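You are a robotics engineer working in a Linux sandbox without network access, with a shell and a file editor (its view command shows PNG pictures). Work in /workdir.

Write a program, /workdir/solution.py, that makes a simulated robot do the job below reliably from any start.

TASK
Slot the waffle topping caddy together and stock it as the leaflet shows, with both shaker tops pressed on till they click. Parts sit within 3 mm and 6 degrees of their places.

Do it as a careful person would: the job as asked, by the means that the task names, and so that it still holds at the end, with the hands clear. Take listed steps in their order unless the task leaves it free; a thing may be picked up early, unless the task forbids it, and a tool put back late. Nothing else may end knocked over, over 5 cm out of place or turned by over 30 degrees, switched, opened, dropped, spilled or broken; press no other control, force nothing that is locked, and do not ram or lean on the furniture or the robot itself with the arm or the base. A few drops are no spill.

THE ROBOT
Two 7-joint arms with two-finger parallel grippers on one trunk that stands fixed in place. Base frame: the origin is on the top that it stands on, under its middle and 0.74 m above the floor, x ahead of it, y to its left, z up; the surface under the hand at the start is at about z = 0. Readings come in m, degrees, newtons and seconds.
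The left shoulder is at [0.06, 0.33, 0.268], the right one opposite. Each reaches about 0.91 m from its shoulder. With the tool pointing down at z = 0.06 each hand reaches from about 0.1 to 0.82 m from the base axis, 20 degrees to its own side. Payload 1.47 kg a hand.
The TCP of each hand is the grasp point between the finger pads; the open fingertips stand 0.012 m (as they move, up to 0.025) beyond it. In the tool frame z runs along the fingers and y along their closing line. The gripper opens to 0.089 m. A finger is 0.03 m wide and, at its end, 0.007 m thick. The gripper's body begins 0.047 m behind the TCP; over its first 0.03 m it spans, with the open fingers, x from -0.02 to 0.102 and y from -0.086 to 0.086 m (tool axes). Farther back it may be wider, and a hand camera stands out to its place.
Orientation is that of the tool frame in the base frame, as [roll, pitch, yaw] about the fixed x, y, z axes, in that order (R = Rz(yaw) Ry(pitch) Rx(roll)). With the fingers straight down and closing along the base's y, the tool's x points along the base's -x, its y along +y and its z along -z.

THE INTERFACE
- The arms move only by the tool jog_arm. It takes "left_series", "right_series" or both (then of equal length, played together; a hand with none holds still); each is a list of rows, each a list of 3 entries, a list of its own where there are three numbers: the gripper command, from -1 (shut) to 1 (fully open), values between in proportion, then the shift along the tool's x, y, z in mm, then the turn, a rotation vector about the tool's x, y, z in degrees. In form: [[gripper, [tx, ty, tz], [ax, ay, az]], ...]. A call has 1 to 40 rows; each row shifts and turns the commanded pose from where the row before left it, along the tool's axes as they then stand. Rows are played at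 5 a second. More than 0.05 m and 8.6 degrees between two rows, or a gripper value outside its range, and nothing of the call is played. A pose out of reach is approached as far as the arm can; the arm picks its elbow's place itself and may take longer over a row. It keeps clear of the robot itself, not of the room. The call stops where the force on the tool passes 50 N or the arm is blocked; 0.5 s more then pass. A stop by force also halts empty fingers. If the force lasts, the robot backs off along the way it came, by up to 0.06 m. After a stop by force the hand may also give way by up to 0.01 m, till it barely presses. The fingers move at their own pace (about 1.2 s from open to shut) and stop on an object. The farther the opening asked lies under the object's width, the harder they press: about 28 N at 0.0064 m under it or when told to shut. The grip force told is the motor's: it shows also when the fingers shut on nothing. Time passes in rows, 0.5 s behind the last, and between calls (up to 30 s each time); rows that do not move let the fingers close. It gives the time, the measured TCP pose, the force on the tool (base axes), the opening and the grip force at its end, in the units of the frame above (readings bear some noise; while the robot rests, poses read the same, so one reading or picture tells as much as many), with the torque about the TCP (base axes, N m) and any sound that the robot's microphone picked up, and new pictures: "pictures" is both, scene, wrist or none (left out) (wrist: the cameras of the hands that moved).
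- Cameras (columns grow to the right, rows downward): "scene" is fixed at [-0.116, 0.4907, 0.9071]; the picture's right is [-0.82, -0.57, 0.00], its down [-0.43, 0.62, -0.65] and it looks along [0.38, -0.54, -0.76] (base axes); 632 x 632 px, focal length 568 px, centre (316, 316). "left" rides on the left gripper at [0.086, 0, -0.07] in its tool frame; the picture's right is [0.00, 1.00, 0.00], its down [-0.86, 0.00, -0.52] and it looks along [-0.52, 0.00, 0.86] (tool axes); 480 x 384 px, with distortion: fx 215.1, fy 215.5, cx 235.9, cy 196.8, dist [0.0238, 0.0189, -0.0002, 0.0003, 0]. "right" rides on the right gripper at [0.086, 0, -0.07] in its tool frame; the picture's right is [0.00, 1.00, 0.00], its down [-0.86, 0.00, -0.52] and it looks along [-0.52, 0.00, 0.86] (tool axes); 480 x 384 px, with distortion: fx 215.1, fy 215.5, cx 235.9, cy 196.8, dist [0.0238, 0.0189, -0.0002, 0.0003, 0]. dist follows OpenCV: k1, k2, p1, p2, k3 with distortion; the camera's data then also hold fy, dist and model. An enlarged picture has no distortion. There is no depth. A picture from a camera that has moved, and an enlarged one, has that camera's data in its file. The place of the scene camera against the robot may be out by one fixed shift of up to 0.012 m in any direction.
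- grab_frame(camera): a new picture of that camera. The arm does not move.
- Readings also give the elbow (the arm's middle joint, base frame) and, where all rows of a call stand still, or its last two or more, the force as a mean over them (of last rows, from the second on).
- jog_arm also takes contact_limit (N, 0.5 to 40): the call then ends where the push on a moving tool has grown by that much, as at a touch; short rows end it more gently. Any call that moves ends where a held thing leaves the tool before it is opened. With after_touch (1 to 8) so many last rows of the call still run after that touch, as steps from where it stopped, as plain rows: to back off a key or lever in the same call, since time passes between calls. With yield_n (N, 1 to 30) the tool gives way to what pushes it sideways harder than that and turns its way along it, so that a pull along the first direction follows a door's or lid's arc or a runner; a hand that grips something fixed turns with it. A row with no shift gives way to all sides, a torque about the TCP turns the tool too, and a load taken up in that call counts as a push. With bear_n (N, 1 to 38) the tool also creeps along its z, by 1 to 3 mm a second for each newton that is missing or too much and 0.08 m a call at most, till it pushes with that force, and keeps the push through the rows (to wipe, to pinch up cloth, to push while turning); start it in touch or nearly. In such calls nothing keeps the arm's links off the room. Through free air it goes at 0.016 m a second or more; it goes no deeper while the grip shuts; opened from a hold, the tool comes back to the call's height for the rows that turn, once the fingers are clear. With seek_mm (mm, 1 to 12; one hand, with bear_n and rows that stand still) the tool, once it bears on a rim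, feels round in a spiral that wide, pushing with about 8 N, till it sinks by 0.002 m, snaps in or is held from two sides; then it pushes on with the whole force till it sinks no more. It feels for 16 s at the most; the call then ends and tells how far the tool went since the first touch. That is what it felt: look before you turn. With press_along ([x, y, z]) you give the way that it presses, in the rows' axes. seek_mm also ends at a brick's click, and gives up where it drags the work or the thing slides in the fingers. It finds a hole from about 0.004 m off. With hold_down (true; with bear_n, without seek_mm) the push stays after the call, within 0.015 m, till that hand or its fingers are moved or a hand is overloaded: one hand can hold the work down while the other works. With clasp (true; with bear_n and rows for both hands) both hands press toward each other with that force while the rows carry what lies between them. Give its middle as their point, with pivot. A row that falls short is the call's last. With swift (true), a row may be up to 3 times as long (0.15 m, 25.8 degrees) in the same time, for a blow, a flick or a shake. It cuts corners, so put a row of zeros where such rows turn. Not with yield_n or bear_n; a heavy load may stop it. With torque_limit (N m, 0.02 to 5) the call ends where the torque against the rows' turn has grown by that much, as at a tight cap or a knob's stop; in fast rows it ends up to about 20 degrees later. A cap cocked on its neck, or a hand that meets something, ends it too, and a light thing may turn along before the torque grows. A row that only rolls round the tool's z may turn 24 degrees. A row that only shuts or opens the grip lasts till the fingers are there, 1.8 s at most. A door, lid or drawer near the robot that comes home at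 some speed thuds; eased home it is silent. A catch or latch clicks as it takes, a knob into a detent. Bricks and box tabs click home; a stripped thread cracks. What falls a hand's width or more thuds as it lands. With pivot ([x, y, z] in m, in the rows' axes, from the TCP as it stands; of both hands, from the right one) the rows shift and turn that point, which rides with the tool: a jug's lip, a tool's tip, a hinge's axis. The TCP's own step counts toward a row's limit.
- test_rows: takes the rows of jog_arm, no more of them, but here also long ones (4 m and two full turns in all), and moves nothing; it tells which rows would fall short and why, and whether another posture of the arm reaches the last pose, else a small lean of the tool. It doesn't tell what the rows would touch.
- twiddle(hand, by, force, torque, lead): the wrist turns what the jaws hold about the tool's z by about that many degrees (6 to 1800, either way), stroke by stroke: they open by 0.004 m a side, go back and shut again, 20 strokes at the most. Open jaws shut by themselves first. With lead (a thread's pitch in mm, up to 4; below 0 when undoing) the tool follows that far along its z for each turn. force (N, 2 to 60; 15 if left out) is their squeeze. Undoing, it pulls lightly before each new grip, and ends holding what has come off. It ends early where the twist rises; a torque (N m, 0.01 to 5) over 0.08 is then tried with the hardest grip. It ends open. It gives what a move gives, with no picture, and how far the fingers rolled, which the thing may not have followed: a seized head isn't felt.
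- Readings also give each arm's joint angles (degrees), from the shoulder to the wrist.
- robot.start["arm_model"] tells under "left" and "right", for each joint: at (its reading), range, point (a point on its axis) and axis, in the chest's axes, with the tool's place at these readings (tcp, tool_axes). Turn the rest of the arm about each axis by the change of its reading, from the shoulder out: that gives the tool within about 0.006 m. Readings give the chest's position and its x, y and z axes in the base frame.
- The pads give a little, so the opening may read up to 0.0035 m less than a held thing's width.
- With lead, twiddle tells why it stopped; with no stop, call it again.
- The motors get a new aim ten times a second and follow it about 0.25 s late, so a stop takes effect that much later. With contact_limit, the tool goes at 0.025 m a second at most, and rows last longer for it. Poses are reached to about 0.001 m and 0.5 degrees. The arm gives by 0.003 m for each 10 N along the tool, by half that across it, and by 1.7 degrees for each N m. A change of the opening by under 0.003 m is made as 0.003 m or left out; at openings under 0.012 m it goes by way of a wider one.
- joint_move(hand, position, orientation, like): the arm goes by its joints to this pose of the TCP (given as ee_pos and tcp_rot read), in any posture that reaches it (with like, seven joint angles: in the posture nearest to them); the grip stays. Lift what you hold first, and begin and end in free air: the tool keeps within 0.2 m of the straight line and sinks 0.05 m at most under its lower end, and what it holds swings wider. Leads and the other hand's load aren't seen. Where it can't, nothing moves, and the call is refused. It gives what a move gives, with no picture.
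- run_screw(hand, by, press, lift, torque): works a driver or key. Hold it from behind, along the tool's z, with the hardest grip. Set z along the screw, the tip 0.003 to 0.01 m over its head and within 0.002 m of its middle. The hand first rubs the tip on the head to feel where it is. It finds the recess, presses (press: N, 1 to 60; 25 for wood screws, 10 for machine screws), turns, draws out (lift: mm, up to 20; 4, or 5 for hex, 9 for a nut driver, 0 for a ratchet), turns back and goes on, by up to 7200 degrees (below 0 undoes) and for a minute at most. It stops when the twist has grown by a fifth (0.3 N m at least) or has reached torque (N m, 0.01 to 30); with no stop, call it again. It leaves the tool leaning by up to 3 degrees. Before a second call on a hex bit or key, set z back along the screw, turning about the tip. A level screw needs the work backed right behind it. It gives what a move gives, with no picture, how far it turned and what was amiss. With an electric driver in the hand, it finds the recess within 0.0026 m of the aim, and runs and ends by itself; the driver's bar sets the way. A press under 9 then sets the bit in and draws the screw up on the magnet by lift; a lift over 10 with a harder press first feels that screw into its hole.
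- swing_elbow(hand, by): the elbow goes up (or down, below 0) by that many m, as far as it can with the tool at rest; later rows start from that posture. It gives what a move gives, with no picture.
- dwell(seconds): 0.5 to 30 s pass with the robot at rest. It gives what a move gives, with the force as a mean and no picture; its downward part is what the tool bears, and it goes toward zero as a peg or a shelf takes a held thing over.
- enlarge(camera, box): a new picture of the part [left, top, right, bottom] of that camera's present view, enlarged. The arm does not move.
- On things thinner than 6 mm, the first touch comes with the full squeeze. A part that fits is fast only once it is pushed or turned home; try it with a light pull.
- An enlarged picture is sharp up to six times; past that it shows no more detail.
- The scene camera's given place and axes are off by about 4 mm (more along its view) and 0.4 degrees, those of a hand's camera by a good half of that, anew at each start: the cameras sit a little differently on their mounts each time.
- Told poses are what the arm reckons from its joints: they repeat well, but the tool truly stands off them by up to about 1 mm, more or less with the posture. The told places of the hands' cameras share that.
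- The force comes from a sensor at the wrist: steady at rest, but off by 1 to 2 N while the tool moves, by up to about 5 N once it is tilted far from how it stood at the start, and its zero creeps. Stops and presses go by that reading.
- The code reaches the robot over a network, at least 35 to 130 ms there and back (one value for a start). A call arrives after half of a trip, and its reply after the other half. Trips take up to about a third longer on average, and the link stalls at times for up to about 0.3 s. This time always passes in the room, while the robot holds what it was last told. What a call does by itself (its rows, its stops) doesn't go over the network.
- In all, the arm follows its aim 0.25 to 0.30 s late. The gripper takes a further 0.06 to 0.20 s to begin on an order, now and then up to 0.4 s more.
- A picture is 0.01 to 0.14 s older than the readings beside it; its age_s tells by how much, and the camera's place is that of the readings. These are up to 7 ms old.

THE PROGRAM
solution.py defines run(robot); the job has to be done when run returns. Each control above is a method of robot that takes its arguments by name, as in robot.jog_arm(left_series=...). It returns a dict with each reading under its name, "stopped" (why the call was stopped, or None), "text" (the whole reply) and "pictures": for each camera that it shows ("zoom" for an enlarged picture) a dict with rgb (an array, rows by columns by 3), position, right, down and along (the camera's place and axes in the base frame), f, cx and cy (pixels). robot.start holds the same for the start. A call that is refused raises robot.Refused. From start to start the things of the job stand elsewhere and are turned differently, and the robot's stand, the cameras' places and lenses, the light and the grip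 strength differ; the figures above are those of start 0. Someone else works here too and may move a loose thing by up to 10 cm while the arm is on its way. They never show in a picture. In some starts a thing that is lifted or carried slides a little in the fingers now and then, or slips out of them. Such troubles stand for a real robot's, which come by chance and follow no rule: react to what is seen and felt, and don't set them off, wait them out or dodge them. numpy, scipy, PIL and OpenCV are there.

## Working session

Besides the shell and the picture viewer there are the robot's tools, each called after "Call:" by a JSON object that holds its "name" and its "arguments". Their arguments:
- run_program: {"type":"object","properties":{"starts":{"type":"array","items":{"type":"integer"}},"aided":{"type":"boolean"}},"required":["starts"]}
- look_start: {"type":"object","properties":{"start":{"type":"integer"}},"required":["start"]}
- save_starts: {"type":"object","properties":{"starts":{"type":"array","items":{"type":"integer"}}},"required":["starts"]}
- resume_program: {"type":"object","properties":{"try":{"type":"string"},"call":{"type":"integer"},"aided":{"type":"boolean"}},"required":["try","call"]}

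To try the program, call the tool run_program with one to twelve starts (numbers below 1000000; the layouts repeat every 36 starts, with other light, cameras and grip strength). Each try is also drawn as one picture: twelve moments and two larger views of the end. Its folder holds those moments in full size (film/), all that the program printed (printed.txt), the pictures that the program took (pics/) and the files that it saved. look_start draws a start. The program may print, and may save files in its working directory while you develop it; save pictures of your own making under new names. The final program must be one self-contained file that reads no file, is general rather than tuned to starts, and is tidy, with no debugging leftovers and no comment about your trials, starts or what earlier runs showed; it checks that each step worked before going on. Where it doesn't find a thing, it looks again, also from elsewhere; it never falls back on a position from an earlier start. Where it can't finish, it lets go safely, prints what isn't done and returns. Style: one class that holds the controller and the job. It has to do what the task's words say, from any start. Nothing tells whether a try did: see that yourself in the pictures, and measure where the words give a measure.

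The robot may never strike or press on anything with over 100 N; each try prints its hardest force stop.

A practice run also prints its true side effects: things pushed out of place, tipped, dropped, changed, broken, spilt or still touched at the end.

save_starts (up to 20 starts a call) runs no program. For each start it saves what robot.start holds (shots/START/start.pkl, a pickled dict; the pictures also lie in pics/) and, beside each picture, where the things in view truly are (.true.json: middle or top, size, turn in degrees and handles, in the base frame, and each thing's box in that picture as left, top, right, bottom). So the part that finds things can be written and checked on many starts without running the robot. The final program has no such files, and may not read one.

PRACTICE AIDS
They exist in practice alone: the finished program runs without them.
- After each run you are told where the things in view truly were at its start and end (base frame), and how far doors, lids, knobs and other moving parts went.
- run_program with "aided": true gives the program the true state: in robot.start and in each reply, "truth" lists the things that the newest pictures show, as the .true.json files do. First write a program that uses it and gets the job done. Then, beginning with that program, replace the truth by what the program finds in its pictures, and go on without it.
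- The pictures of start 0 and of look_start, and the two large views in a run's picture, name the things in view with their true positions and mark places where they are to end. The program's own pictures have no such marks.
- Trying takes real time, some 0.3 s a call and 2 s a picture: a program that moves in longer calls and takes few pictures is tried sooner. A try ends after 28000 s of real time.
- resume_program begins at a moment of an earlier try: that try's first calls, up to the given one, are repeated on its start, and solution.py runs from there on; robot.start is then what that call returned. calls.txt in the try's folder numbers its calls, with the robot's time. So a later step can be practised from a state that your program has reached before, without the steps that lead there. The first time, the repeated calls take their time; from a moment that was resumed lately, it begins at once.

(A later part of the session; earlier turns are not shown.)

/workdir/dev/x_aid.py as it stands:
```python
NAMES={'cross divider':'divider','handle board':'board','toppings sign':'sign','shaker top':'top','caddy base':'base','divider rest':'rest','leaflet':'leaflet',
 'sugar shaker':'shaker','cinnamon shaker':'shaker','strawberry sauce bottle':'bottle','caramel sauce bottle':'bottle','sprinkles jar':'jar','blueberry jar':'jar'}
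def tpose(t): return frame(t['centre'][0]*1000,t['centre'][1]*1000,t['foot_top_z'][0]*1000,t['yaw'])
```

```bash
cd /workdir; cat dev/rv.py dev/t28.py dev/t30.py dev/x_rec.py dev/x5.py dev/v2.py dev/s.sh; cat dev/build.py
```

```text
"""replay helpers: R=Run(dir); j,v=R.at(n)"""
exec(open('/workdir/dev/off.py').read())
import copy as _copy
class Run:
    def __init__(s,d):
        s.d=d; s.st,s.C=loadrun(d); s.STATE,s.FITS=pickle.load(open(d+'/state.pkl','rb'))
        s.E=[(i,c) for i,c in enumerate(s.C) if c[0]=='enlarge']
    def at(s,n):
        i,c=s.E[n]; j=job(s.st); things,me,tc,gap=s.STATE[n]
        j.things=_copy.deepcopy(things); j.mount_error=_copy.deepcopy(me); j.table_colour=tc
        for k in range(i,-1,-1):
            if isinstance(s.C[k][2],dict) and 'left_ee_pos' in s.C[k][2] and s.C[k][0] not in('enlarge','test_rows'): j.reading=s.C[k][2]; break
        j.hand=c[1]['camera']; v=j.view(j.hand,rgb(c[2]['pictures']['zoom'])); v.gap=gap; v.truth=c[2].get('truth') or []; v.n=n
        return j,v
    def fits(s,n): return [f for f in s.FITS if f[0]==n]
def truth_of(v,thing,pose):
    c=[t for t in v.truth if NAMES.get(t['name'])==thing.kind.replace('capped','shaker')]
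    if not c: return None
    return min(c,key=lambda t:norm(np.array(t['centre'])*1000-carried(pose,(0,0,height_of(thing.kind)/2))))
exec(open('/workdir/dev/rv.py').read())
R=Run('/workdir/runs/042_start122'); N=max(R.STATE)
full=[n for n in range(N+1) if R.E[n][1][1]['box']==[0,0,480,384]]
j,_=R.at(N); V=[R.at(n)[1] for n in full]; print(len(V),{h:np.exp(c)-4 for h,c in j.table_colour.items()}, j.things['leaflet'].pose[:2,3],j.things['leaflet'].lost)
for name in ('sprinkles jar','sugar shaker'):
    for tag,vs in (('all',V),('left4',V[:4]),('left',[v for v in V if v.hand=='left']),('right',[v for v in V if v.hand=='right'])):
        print(name,tag,[p[:2,3].tolist() for p in j.candidates(vs,j.things[name],WORK_AREA)])
ims=[]
for vs in (V,[v for v in V if v.hand=='left']):
    for col,h in (('table',0),('pink',85),('pink',5),('white',84),('cream',0)):
        ims.append(np.dstack([j.colour_maps(vs,col,[h],WORK_AREA)[0]*255]*3).astype(np.uint8))
sheet(ims,5)
exec(open('/workdir/dev/rv.py').read())
R=Run('/workdir/runs/052_start129'); N=max(R.STATE)
j,_=R.at(N); V=[R.at(n)[1] for n in range(12)]; print({h:np.exp(c)-4 for h,c in j.table_colour.items()})
ims=[];im2=[]
for v in V[4:]:
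    c=j.pixels(v,carried(inverse(v.told),[(248,-461,86),(248,-461,0)])); x,y=c[0].astype(int)
    if not(0<x<480 and 0<y<384): continue
    px=v.rgb[y-2:y+3,x-2:x+3].mean((0,1)); l=np.log(px+4)-j.table_colour[v.hand]
    print(v.n,px,'light',l[1].round(2),'chroma',(l[::2]-l[1]).round(3),'trust',j.trust(v)[y,x].round(2),'like',j.likeness(v.hand,px,'white'))
    ims.append(v.rgb.astype(np.uint8)); im2.append(np.dstack([j.likeness(v.hand,v.rgb,'white')*255,j.likeness(v.hand,v.rgb,'table')*128,0*v.rgb[...,0]]).astype(np.uint8))
area=((248-60,-461-60),(248+60,-461+60))
for h,m in zip((5,40,84),j.colour_maps(V,'white',[5,40,84],area)): print(h,m[15,::2])
print(j.colour_maps(V,'table',[0],area)[0][15,::2])
sheet(ims[2:6]+im2[2:6],4)
import time as _time, pickle as _pickle
_LOG=[]
def LOG(*a):
    _LOG.append(' '.join(str(x) for x in a))
    with open('log.txt','a') as f: f.write(_LOG[-1]+'\n')
def _strip(r):
    r=dict(r)
    if r.get('pictures'): r['pictures']={k:{a:b for a,b in p.items() if a!='rgb'} for k,p in r['pictures'].items()}
    return r
class Rec:
    def __init__(s,robot): s.robot=robot; s.start=robot.start; s.Refused=robot.Refused; s.calls=[]; s.t=_time.time()
    def __getattr__(s,name):
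        f=getattr(s.robot,name)
        def call(**k):
            t=_time.time()
            try: r=f(**k)
            except s.Refused as e:
                s.calls.append((name,k,str(e),_time.time()-t,len(_LOG))); LOG('REFUSED',name,str(e)[:150]); raise
            s.calls.append((name,k,_strip(r),_time.time()-t,len(_LOG))); return r
        return call
    def save(s):
        _pickle.dump((_strip(s.start),s.calls),open('rec.pkl','wb'))
        T={}
        for c in s.calls: T[c[0]]=T.get(c[0],0)+c[3]
        LOG('WALL',round(_time.time()-s.t),{k:(sum(c[0]==k for c in s.calls),round(v)) for k,v in T.items()})
import traceback as _tb
def _r(a,n=1): return np.round(np.asarray(a,float),n).tolist()
class Dev(CaddyJob):
    """logs only; the truth is never used for acting"""
    T=[]
    def L(self,*a): LOG(f"{self.reading['time_s']:.0f}",*a)
    def look(self,hand,points=None):
        v=super().look(hand,points); self.T=self.robot.calls[-1][2].get('truth') or []
        v.n=sum(c[0]=='enlarge' for c in self.robot.calls)-1
        STATE[v.n]=(_copy.deepcopy(self.things),_copy.deepcopy(self.mount_error),dict(self.table_colour),v.gap); return v
    def terr(self,thing,pose):
        c=[t for t in self.T if NAMES.get(t['name'])==thing.kind.replace('capped','shaker')]
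        if not c: return ''
        mid=carried(pose,(0,0,{'bottle':130,'capped':86}.get(thing.kind,height_of(thing.kind))/2))
        t=min(c,key=lambda t:norm(np.array(t['centre'])*1000-mid)); e=(mid-np.array(t['centre'])*1000)@self.tool(self.hand)[:3,:3]
        return f"err {_r(e)}"+(f" {wrapped(bearing(pose[:,0])-t['yaw'],180):.1f}" if thing.kind not in ROUND else '')+(f" TILT {t['tilt']}" if t['tilt'] else '')
    def refine(self,views,thing,spread,pivot):
        p,q=super().refine(views,thing,spread,pivot); d=inverse(thing.pose)@p; view=views[0]
        if len(views)>1: return p,q
        FITS.append((view.n,thing.name,thing.pose,spread,pivot,p,q))
        self.L(f" #{view.n}",view.hand[0],'held' if self.load[view.hand] is thing else 'see',thing.name,f"q{q:.2f} d",_r(d[:3,3]),_r(rotation_vector(d)),self.terr(thing,p)); return p,q
    def examine(self,views,thing,guesses):
        s,p=super().examine(views,thing,guesses); EX.append(([v.n for v in views],thing.name,guesses,s,p))
        self.L('EXAMINE',thing.name,[v.n for v in views],len(guesses),f'{s:.2f} slant {slant(p):.0f}',_r(middle_of(thing.kind,p),0),self.terr(thing,p)); return s,p
    def calibrate(self,hand):
        super().calibrate(hand); e=self.mount_error[hand]; self.L('CAL',hand,hand in self.calibrated,_r(e[:3,3],2),_r(rotation_vector(e),2))
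    def choose(self,thing,goals,hands):
        o=super().choose(thing,goals,hands)
        self.L('CHOOSE',thing.name,o and (o.hand,round(float(o.cost),1),o.spin,'grasp',o.index,_r(o.goal[:2,3],0)),_r(thing.pose[:2,3],0)); return o
    def lower(self,hand,depth,stride,limit):
        z=self.aim[hand][2,3]; f=super().lower(hand,depth,stride,limit); t=self.load[hand]
        self.L('  lower',round(depth,1),limit,'free' if f else f'STOP after {z-self.tool(hand)[2,3]:.1f}',t and f'foot {t.pose[2,3]:.1f}' or f'z {self.tool(hand)[2,3]:.1f}'); return f
    def move(self,hand,way,stride=40.,**o):
        try: return super().move(hand,way,stride,**o)
        finally:
            r=self.reading; h=[l for l in r['text'].split('\n') if l.startswith('heard')]
            if 'bear_n' in o or h or (r['stopped'] and 'changed by as much' not in r['stopped']): self.L('  move',o,h,r[hand+'_contact_force'],round(self.tool(hand)[2,3],1),(r['stopped'] or '')[:110])
    def let_go(self):
        self.L('TROUBLE',_tb.format_exc().strip().split('\n')[-1]); super().let_go()
    def search(self,thing): self.L('SEARCH',thing.name); super().search(thing)
    def fit(self,thing): super().fit(thing); self.L('DONE',thing.name)
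    def low_way(self,hand,end):
        W=super().low_way(hand,end); t=self.load[hand]; dz=t.pose[2,3]-self.tool(hand)[2,3]
        self.L('  LOW',self.reaches(hand,W),[round(p[2,3]+dz) for p in W]); return W
    def drag(self,thing):
        p=thing.pose; super().drag(thing); self.L('FREE-DRAG',thing.name,_r((thing.pose-p)[:2,3],0))
    def free(self,thing): self.L('FREE',thing.name); super().free(thing)
    def sight(self,hand,thing,anchor,seat): self.goal=super().sight(hand,thing,anchor,seat); return self.goal
    def insert(self,hand,thing,anchor,seat):
        super().insert(hand,thing,anchor,seat); e=inverse(self.goal[0])@self.tool(hand)@inverse(self.goal[1]); self.L('  MISS',thing.name,_r(e[:3,3]),_r(rotation_vector(e)))
    def park(self,hand):
        if 'sign' in self.things and self.things['sign'].placed and not getattr(self,'ended',0):
            self.ended=1; self.overlook(self.hand,self.things['base'].pose); self.look_at(self.hand,self.things['base'],30); LOG('END',self.T)
        super().park(hand)
import copy as _copy
STATE={}; FITS=[]; EX=[]
def run(robot):
    robot=Rec(robot); j=Dev(robot)
    import builtins; pr=builtins.print
    globals()['print']=lambda *a:(LOG('PRINT',*a),None if a[0].startswith('Trying') else pr(*a))
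    try: j.work()
    except Exception as e: LOG(_tb.format_exc()[-1500:]); pr('CRASH',repr(e))
    _pickle.dump((STATE,FITS),open('state.pkl','wb')); _pickle.dump((EX,j.bare_table),open('ex.pkl','wb')); robot.save()
"""v2.py RUN n n n ... : overlay of the fits"""
exec(open('/workdir/dev/rv.py').read())
R=Run('/workdir/runs/'+sys.argv[1]); ims=[]
for a in sys.argv[2:]:
    if '_' in a: R=Run('/workdir/runs/'+a); continue
    n=int(a); j,v=R.at(n); F=R.fits(n)
    if not F: ims.append(cv2.putText(v.rgb.astype(np.uint8).copy(),f'#{n}',(4,14),0,.5,(255,255,0),1)); continue
    _,name,p0,spread,about,p,q=F[-1]; th=j.things[name]
    ims.append(draw(j,v,th,p,f'#{n} {name} q{q:.2f}'))
print(ims[0].shape); sheet([cv2.resize(i,(640,512)) for i in ims],3 if len(ims)>4 else 2)
cd /workdir; python dev/sm.py $1 | grep -v SEARCH | sed -E 's/\[[0-9]+, [0-9]+, [0-9]+, ([0-9]+, )?([0-9]+)\]/#\2/; s/couldn.t be brought.*/again/; s/ shaker top/ top/; s/\.0([],])/\1/g' | awk '{k=$2 $3 $4 $5 $6; if (c[k]++<5 || $1=="==") print; if ($1=="==") delete c}'
"""usage: build.py [extra dev files...]  -> solution.py"""
import sys, glob
src = ''.join(open(f).read() for f in sorted(glob.glob('/workdir/src/*.py')))
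for f in sys.argv[1:]:
    src += '\n\n' + open('/workdir/dev/' + f).read()
compile(src, 'solution.py', 'exec')
open('/workdir/solution.py', 'w').write(src)
print(src.count('\n'), 'lines')
```

```bash
cd /workdir; awk '$1>=880' runs/052_start137/log.txt | grep -v "LOW\|EXAMINE" | cut -c1-170 | awk '$1<=1200' | tail -110 | head -120
```

```text
902  #155 r see first shaker top q0.00 d [0.0, 0.0, -0.0] [0.0, 0.0, -0.0] err [0.2, 0.6, 16.5]
910  #156 r see first shaker top q1.00 d [-1.1, -0.3, -0.7] [-0.0, 0.0, -0.0] err [-1.3, 0.1, 0.3]
910  #156 r see first shaker top q1.00 d [-1.1, -0.3, -0.7] [-0.0, 0.0, -0.0] err [-1.3, 0.1, 0.3]
910  #156 r see first shaker top q0.00 d [0.0, 0.0, 0.0] [-0.0, 0.0, -0.0] err [-0.2, -0.2, 15.6]
912  #157 r see first shaker top q1.00 d [-0.7, -0.5, -1.1] [-0.0, -0.0, -0.0] err [-1.3, 0.3, 1.1]
912  #157 r see first shaker top q1.00 d [-0.7, -0.5, -1.1] [-0.0, -0.0, -0.0] err [-1.3, 0.3, 1.1]
912  #157 r see first shaker top q0.00 d [-0.0, 0.0, 0.0] [-0.0, -0.0, -0.0] err [-0.6, -0.3, 16.1]
914  #158 r see first shaker top q1.00 d [-1.1, -0.5, -0.7] [0.0, -0.2, -0.0] err [-1.7, 0.1, 0.5]
914  #158 r see first shaker top q1.00 d [-1.1, -0.5, -0.7] [-0.0, -0.2, -0.0] err [-1.7, 0.1, 0.5]
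914  #158 r see first shaker top q0.00 d [15.2, 19.0, 5.0] [0.0, -6.9, -0.0] err [13.8, -19.5, 11.0]
916  #159 r see first shaker top q1.00 d [-1.0, -1.1, -0.7] [-0.0, 0.0, 0.0] err [-2.2, 0.7, 0.1]
916  #159 r see first shaker top q1.00 d [-1.0, -1.1, -0.7] [-0.0, 0.0, 0.0] err [-2.2, 0.7, 0.1]
916  #159 r see first shaker top q0.00 d [28.9, -24.6, 9.9] [-0.0, -7.8, 0.0] err [26.6, 24.1, 5.5]
916  #160 r see base q0.61 d [0.6, -0.1, 0.0] [0.0, 0.0, 0.0] err [-1.3, -0.4, 0.0] 0.3
916  #161 r see sugar shaker q0.80 d [-0.4, 0.7, 0.0] [0.0, 0.0, 0.0] err [-1.3, 0.4, 0.0]
926   lower 8.5 3 STOP after 6.6 foot 91.5
929  #162 r see first shaker top q1.00 d [-0.9, -0.8, -1.2] [0.0, -0.1, 0.0] err [-2.1, 0.5, 0.5]
929  #162 r see first shaker top q1.00 d [-0.9, -0.8, -1.2] [-0.0, -0.1, 0.0] err [-2.1, 0.5, 0.5]
929  #162 r see first shaker top q0.00 d [18.2, -24.4, -2.2] [-0.0, 15.3, 0.0] err [19.2, 24.2, 17.8]
929  #163 r see base q0.62 d [-0.6, 0.1, 0.0] [0.0, 0.0, -0.0] err [-1.1, 0.2, 0.0] 0.3
929  #164 r see sugar shaker q0.79 d [-0.4, 1.2, 0.0] [0.0, 0.0, -0.0] err [-1.3, 0.5, 0.0]
936   lower 8.5 3 STOP after 6.5 foot 91.4
940  #165 r see first shaker top q1.00 d [-0.9, -0.5, -0.9] [0.0, -0.2, 0.0] err [-1.7, -0.1, 1.1]
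940  #165 r see first shaker top q1.00 d [-0.9, -0.5, -0.9] [0.0, -0.2, -0.0] err [-1.7, -0.1, 1.1]
940  #165 r see first shaker top q0.00 d [19.6, -25.1, 0.3] [0.0, -0.1, 0.0] err [18.9, 24.5, 15.9]
940  #166 r see base q0.64 d [0.0, -0.2, 0.0] [0.0, 0.0, 0.0] err [-0.9, 0.0, -0.0] 0.3
940  #167 r see sugar shaker q0.82 d [-0.4, 1.4, 0.0] [0.0, 0.0, 0.0] err [-1.3, 0.2, -0.0]
951   lower 8.5 3 STOP after 6.0 foot 91.7
954  #168 r see first shaker top q1.00 d [-0.9, -0.7, -0.9] [-0.0, -0.2, -0.0] err [-1.3, 0.7, 1.1]
954  #168 r see first shaker top q1.00 d [-0.9, -0.7, -0.9] [-0.0, -0.2, -0.0] err [-1.3, 0.7, 1.1]
954  #168 r see first shaker top q0.00 d [23.6, -23.7, -2.6] [-0.0, -4.3, -0.0] err [22.6, 23.7, 18.8]
954  #169 r see base q0.60 d [0.0, 0.1, 0.0] [0.0, 0.0, -0.0] err [-1.0, 0.0, 0.0] 0.2
954  #170 r see sugar shaker q0.80 d [-0.4, 1.1, 0.0] [0.0, 0.0, 0.0] err [-1.3, 0.6, 0.0]
960   lower 8.5 3 STOP after 5.7 foot 92.2
962  #171 r see first shaker top q1.00 d [-1.0, -0.8, -0.8] [-0.0, -0.1, -0.0] err [-1.3, 0.6, 0.2]
962  #171 r see first shaker top q1.00 d [-1.0, -0.8, -0.8] [-0.0, -0.1, -0.0] err [-1.3, 0.6, 0.2]
962  #171 r see first shaker top q0.00 d [32.2, -18.9, 6.0] [0.0, -4.5, -0.0] err [31.2, 18.7, 9.4]
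962  #172 r see base q0.62 d [-0.2, 0.1, 0.0] [0.0, 0.0, 0.0] err [-1.0, 0.3, 0.0] 0.3
962  #173 r see sugar shaker q0.79 d [-0.4, 1.2, 0.0] [0.0, 0.0, 0.0] err [-1.3, 0.7, 0.0]
974   lower 8.5 3 STOP after 7.2 foot 90.9
977  #174 r see first shaker top q1.00 d [-0.5, -0.6, -1.0] [-0.0, -0.1, 0.0] err [-1.9, 0.7, 0.5]
977  #174 r see first shaker top q1.00 d [-0.5, -0.6, -1.0] [-0.0, -0.1, 0.0] err [-1.9, 0.7, 0.5]
977  #174 r see first shaker top q0.00 d [31.3, -18.9, 2.6] [0.0, -6.4, 0.0] err [29.0, 19.0, 13.0]
977  #175 r see base q0.61 d [0.2, -0.3, 0.0] [0.0, 0.0, -0.0] err [-0.9, -0.1, 0.0] 0.3
977  #176 r see sugar shaker q0.86 d [-0.4, 1.3, 0.0] [0.0, 0.0, -0.0] err [-1.2, 0.2, -0.0]
985   lower 8.5 3 STOP after 4.6 foot 92.8
986 TROUBLE RuntimeError: the first shaker top doesn't go in
989  #177 r see first shaker top q1.00 d [-1.3, -0.7, -0.4] [-0.0, -0.1, 0.0] err [-1.7, 0.3, 0.5]
989  #177 r see first shaker top q1.00 d [-1.3, -0.7, -0.4] [-0.0, -0.1, 0.0] err [-1.7, 0.3, 0.5]
989  #177 r see first shaker top q0.00 d [0.0, -0.0, 0.0] [0.0, 0.0, 0.0] err [-0.3, -0.4, 16.0]
999   lower 45 4 STOP after 14.2 foot 0.4
1023 CHOOSE first shaker top ('left', 8.5, 255, 'grasp', 0, [271.0, -3.0]) [330.0, 100.0]
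1023  #178 l see first shaker top q1.00 d [1.2, 0.0, 0.0] [0.0, 0.0, -0.0] err [-1.0, -0.5, 0.5]
1026  #179 l see first shaker top q1.00 d [0.0, 0.1, 0.0] [0.0, 0.0, 0.0] err [-1.1, -0.5, 0.5]
1033  #180 l see first shaker top q1.00 d [-0.5, 0.2, -0.9] [-0.0, 0.1, -0.0] err [-1.6, -1.5, 1.4]
1033  #180 l see first shaker top q1.00 d [-0.5, 0.2, -0.9] [-0.0, 0.1, -0.0] err [-1.6, -1.5, 1.4]
1033  #180 l see first shaker top q0.00 d [0.0, -0.0, 0.0] [-0.0, -0.0, -0.0] err [-1.2, -1.3, 16.5]
1039  #181 l see first shaker top q1.00 d [-1.1, 0.3, -0.7] [-0.0, 0.2, -0.0] err [-2.4, 0.0, 0.6]
1039  #181 l see first shaker top q1.00 d [-1.1, 0.3, -0.7] [-0.0, 0.2, -0.0] err [-2.4, 0.0, 0.6]
1039  #181 l see first shaker top q0.00 d [0.0, -0.0, 0.0] [-0.0, 0.0, -0.0] err [-1.4, 0.3, 15.9]
1042  #182 l see first shaker top q1.00 d [-0.6, 0.0, -1.0] [-0.0, 0.0, 0.0] err [-1.1, 0.9, 0.1]
1042  #182 l see first shaker top q1.00 d [-0.6, 0.0, -1.0] [-0.0, 0.0, -0.0] err [-1.1, 0.9, 0.1]
1042  #182 l see first shaker top q0.00 d [-0.0, 0.0, -0.0] [-0.0, 0.0, -0.0] err [-0.5, 0.9, 15.2]
1045  #183 l see first shaker top q1.00 d [-0.5, 0.4, -0.6] [-0.0, 0.1, 0.0] err [-1.7, -0.3, 0.6]
1045  #183 l see first shaker top q1.00 d [-0.5, 0.4, -0.6] [-0.0, 0.1, -0.0] err [-1.7, -0.3, 0.6]
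1045  #183 l see first shaker top q0.00 d [0.0, -0.0, 0.0] [-0.0, -0.0, -0.0] err [-1.2, 0.2, 16.0]
1045  #184 l see base q0.85 d [-1.0, 0.4, 0.0] [0.0, 0.0, 0.7] err [-1.1, 0.5, -0.0] 1.0
1045  #185 l see sugar shaker q0.89 d [-0.6, 1.1, 0.0] [0.0, 0.0, -0.0] err [-0.9, 0.4, -0.0]
1053   lower 8.5 3 STOP after 6.4 foot 91.3
1056  #186 l see first shaker top q1.00 d [-0.6, 0.1, -0.9] [0.0, 0.1, -0.0] err [-1.8, 0.4, 0.4]
1056  #186 l see first shaker top q1.00 d [-0.6, 0.1, -0.9] [0.0, 0.1, -0.0] err [-1.8, 0.4, 0.4]
1056  #186 l see first shaker top q0.00 d [0.0, 0.0, -0.0] [0.0, -0.0, -0.0] err [-1.3, 0.5, 15.5]
1056  #187 l see base q0.85 d [-0.2, -0.1, 0.0] [0.0, 0.0, 0.0] err [-1.0, 0.7, -0.0] 1.0
1056  #188 l see sugar shaker q0.92 d [-0.8, 1.3, 0.0] [0.0, 0.0, -0.0] err [-1.0, 0.4, -0.0]
1062   lower 8.5 3 STOP after 6.3 foot 91.7
1065  #189 l see first shaker top q1.00 d [-0.5, -0.2, -1.0] [0.0, 0.1, -0.0] err [-1.5, -0.0, 0.8]
1065  #189 l see first shaker top q1.00 d [-0.5, -0.2, -1.0] [0.0, 0.1, -0.0] err [-1.5, -0.0, 0.8]
1065  #189 l see first shaker top q0.00 d [-0.0, 0.0, -0.0] [0.0, -0.0, -0.0] err [-1.1, -0.2, 15.8]
1065  #190 l see base q0.85 d [-0.2, 0.1, 0.0] [0.0, 0.0, -0.0] err [-1.1, 0.9, -0.0] 1.0
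1065  #191 l see sugar shaker q0.93 d [-0.8, 1.3, 0.0] [0.0, 0.0, -0.0] err [-1.2, 0.6, -0.0]
1076   lower 8.5 3 free foot 89.0
1079   lower 10.0 5 STOP after 4.5 foot 84.7
1079   MISS first shaker top [0.2, -0.2, 1.7] [0.0, 0.0, -0.3]
1082  #192 l see base q0.85 d [0.1, 0.1, 0.0] [0.0, 0.0, 0.1] err [-1.2, 0.8, -0.0] 1.0
1082  #193 l see first shaker top q1.00 d [-1.7, 1.6, 0.0] [0.0, 0.0, 0.0] err [-2.0, 0.2, 1.5]
1088   lower 16 4 STOP after 9.0 z 125.3
1090   move {'bear_n': 10} [] [-1.0, 2.7, 9.7] 125.2 
1091   move {'bear_n': 16} [] [-1.9, 3.7, 15.2] 124.9 
1093   move {'bear_n': 22} ['heard: snap'] [-3.2, 5.6, 22.5] 124.4 
1096 DONE first shaker top
1096  #194 l see base q0.87 d [0.4, -0.2, 0.0] [0.0, 0.0, -0.0] err [-1.0, 0.4, -0.0] 1.0
1096  #195 l see sugar shaker q1.00 d [-1.3, 1.8, 0.0] [0.0, 0.0, -0.0] err [-0.4, 0.5, -0.0]
1098  #196 l see base q0.72 d [0.2, 0.0, 0.0] [0.0, 0.0, -0.1] err [-1.0, 0.2, -0.3] 1.0
1098  #197 l see sugar shaker q1.00 d [-0.9, 2.1, 0.0] [0.0, 0.0, 0.0] err [-0.1, 0.1, -0.0]
1098 TROUBLE RuntimeError: the sugar shaker isn't in its place
1120 CHOOSE sugar shaker ('right', 15.7, 345, 'grasp', 3, [270.0, -3.0]) [271.0, -5.0]
1120  #198 r see sugar shaker q1.00 d [-0.4, 0.1, 0.0] [0.0, 0.0, -0.0] err [-0.4, 0.1, 0.2]
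1122  #199 r see sugar shaker q1.00 d [-0.1, -0.1, 0.0] [0.0, 0.0, 0.0] err [-0.5, 0.2, 0.3]
1129  #200 r see sugar shaker q0.00 d [0.0, 0.0, 0.0] [-0.0, 0.0, -0.0] err [-0.7, -0.5, 0.4]
1129  #200 r see sugar shaker q0.00 d [0.0, 0.0, 0.0] [-0.0, 0.0, -0.0] err [-0.7, -0.5, 0.4]
1129  #200 r see sugar shaker q0.00 d [0.0, 0.0, 0.0] [-0.0, 0.0, -0.0] err [7.3, -0.5, 14.3]
1134  #201 r see sugar shaker q0.00 d [0.0, -0.0, 0.0] [0.0, -0.0, -0.0] err [-1.2, -0.4, 0.5]
1134  #201 r see sugar shaker q0.00 d [0.0, -0.0, 0.0] [0.0, -0.0, -0.0] err [-1.2, -0.4, 0.5]
1134  #201 r see sugar shaker q0.00 d [0.0, -0.0, 0.0] [0.0, -0.0, -0.0] err [6.8, -0.3, 14.3]
1134 TROUBLE RuntimeError: the sugar shaker sits askew in the right hand
1137  #202 r see sugar shaker q0.00 d [0.0, -0.0, -0.0] [0.0, 0.0, -0.0] err [8.6, 0.4, 17.4]
1137  #202 r see sugar shaker q0.00 d [0.0, -0.0, -0.0] [0.0, 0.0, -0.0] err [8.6, 0.4, 17.4]
1137  #202 r see sugar shaker q0.00 d [0.0, -0.0, -0.0] [0.0, 0.0, -0.0] err [16.6, 0.4, 31.2]
1142   lower 300 4 STOP after 91.6 foot -39.7
1146 SEARCH sugar shaker
```

```bash
cd /workdir; cat dev/off.py
```

```text
"""offline helpers"""
import sys; sys.path.insert(0,"/workdir/dev")
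import sys,os,glob,pickle,subprocess,numpy as np,cv2,types
from PIL import Image
np.set_printoptions(precision=2,suppress=True,linewidth=200)
src=''.join(open(f).read() for f in sorted(glob.glob('/workdir/src/*.py')))
exec(compile(src,'/workdir/tmp/built.py','exec'),globals()); open('/workdir/tmp/built.py','w').write(src)
exec(open('/workdir/dev/x_aid.py').read(),globals())
COL={'base':'brown','divider':'wood','board':'wood','sign':'green','cinnamon':'brown','strawberry':'red','caramel':'orange','sprinkles':'pink','blueberry':'blue'}
def loadrun(d):
    st,C=pickle.load(open(d+'/rec.pkl','rb'))
    F=sorted(glob.glob(d+'/pics/*.png'),key=lambda f:int(f.split('/')[-1].split('_')[0]))
    for h in st['pictures']: st['pictures'][h]['rgb']=np.array(Image.open(f'{d}/pics/000_{h}.png').convert('RGB'))
    F=[f for f in F if not f.split('/')[-1].startswith('000')]; k=0
    for c in C:
        if isinstance(c[2],dict) and c[2].get('pictures'):
            for p in c[2]['pictures'].values():
                if k<len(F): p['file']=F[k]
                k+=1
    return st,C
def rgb(p):
    p=dict(p); p['rgb']=np.array(Image.open(p['file']).convert('RGB')); return p
def job(st,cls=None):
    return (cls or CaddyJob)(types.SimpleNamespace(start=st))
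def draw(j,v,thing,pose,tag='',lowest=0):
    im=v.rgb.astype(np.uint8).copy(); m=thing.kind!='top' and j.measure(v,thing,pose,1.5)
    if thing.kind=='top':
        a=np.arange(0,6.28,.1); cv2.polylines(im,[j.pixels(v,carried(inverse(j.camera(v))@pose,np.c_[9.1*np.cos(a),9.1*np.sin(a),0*a+17])).round().astype(np.int32)],True,(0,255,0))
    if m:
        sup=(m.strength*np.exp(-(m.offset/max(.4*m.scale,.9))**2/2)).max(1)
        for p,s in zip(m.at,sup): cv2.circle(im,(int(round(p[0])),int(round(p[1]))),1,(0,255,0) if s>.4 else (255,255,0) if s>.15 else (255,0,255),-1)
    cv2.putText(im,tag,(4,14),0,.5,(255,255,0),1); return im
def sheet(ims,cols,out='/workdir/tmp/a.png',scale=1):
    ims=list(ims)
    while len(ims)%cols: ims.append(ims[0]*0)
    im=np.vstack([np.hstack(ims[i:i+cols]) for i in range(0,len(ims),cols)])
    if scale!=1: im=cv2.resize(im,None,fx=scale,fy=scale,interpolation=cv2.INTER_AREA)
    Image.fromarray(im).save(out)
```

```bash
cd /workdir; python dev/v2.py 052_start137 159 161 197 199 200 201; grep -n "first shaker top" runs/052_start137/log.txt | head -20 | cut -c1-170
```

```text
(384, 480, 3)
12:97  #23 r see first shaker top q1.00 d [-5.6, -3.5, -4.8] [0.0, 0.0, 0.0] err [-1.8, 5.4, 5.3]
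314:894 CHOOSE first shaker top ('right', 7.9, 30, 'grasp', 0, [271.0, -3.0]) [444.0, -75.0]
315:894  #153 r see first shaker top q1.00 d [-0.6, 4.4, 0.0] [0.0, 0.0, 0.0] err [0.1, 1.3, 0.5]
316:896  #154 r see first shaker top q1.00 d [0.0, -0.0, 0.0] [0.0, 0.0, 0.0] err [0.2, 1.3, 0.5]
317:902  #155 r see first shaker top q1.00 d [-0.9, -0.7, -0.9] [0.0, -0.1, 0.0] err [-0.8, 1.4, 1.4]
318:902  #155 r see first shaker top q1.00 d [-0.9, -0.7, -0.9] [0.0, -0.1, 0.0] err [-0.8, 1.4, 1.4]
319:902  #155 r see first shaker top q0.00 d [0.0, 0.0, -0.0] [0.0, 0.0, -0.0] err [0.2, 0.6, 16.5]
321:910  #156 r see first shaker top q1.00 d [-1.1, -0.3, -0.7] [-0.0, 0.0, -0.0] err [-1.3, 0.1, 0.3]
322:910  #156 r see first shaker top q1.00 d [-1.1, -0.3, -0.7] [-0.0, 0.0, -0.0] err [-1.3, 0.1, 0.3]
323:910  #156 r see first shaker top q0.00 d [0.0, 0.0, 0.0] [-0.0, 0.0, -0.0] err [-0.2, -0.2, 15.6]
324:912  #157 r see first shaker top q1.00 d [-0.7, -0.5, -1.1] [-0.0, -0.0, -0.0] err [-1.3, 0.3, 1.1]
325:912  #157 r see first shaker top q1.00 d [-0.7, -0.5, -1.1] [-0.0, -0.0, -0.0] err [-1.3, 0.3, 1.1]
326:912  #157 r see first shaker top q0.00 d [-0.0, 0.0, 0.0] [-0.0, -0.0, -0.0] err [-0.6, -0.3, 16.1]
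327:914  #158 r see first shaker top q1.00 d [-1.1, -0.5, -0.7] [0.0, -0.2, -0.0] err [-1.7, 0.1, 0.5]
328:914  #158 r see first shaker top q1.00 d [-1.1, -0.5, -0.7] [-0.0, -0.2, -0.0] err [-1.7, 0.1, 0.5]
329:914  #158 r see first shaker top q0.00 d [15.2, 19.0, 5.0] [0.0, -6.9, -0.0] err [13.8, -19.5, 11.0]
330:916  #159 r see first shaker top q1.00 d [-1.0, -1.1, -0.7] [-0.0, 0.0, 0.0] err [-2.2, 0.7, 0.1]
331:916  #159 r see first shaker top q1.00 d [-1.0, -1.1, -0.7] [-0.0, 0.0, 0.0] err [-2.2, 0.7, 0.1]
332:916  #159 r see first shaker top q0.00 d [28.9, -24.6, 9.9] [-0.0, -7.8, 0.0] err [26.6, 24.1, 5.5]
336:929  #162 r see first shaker top q1.00 d [-0.9, -0.8, -1.2] [0.0, -0.1, 0.0] err [-2.1, 0.5, 0.5]
```

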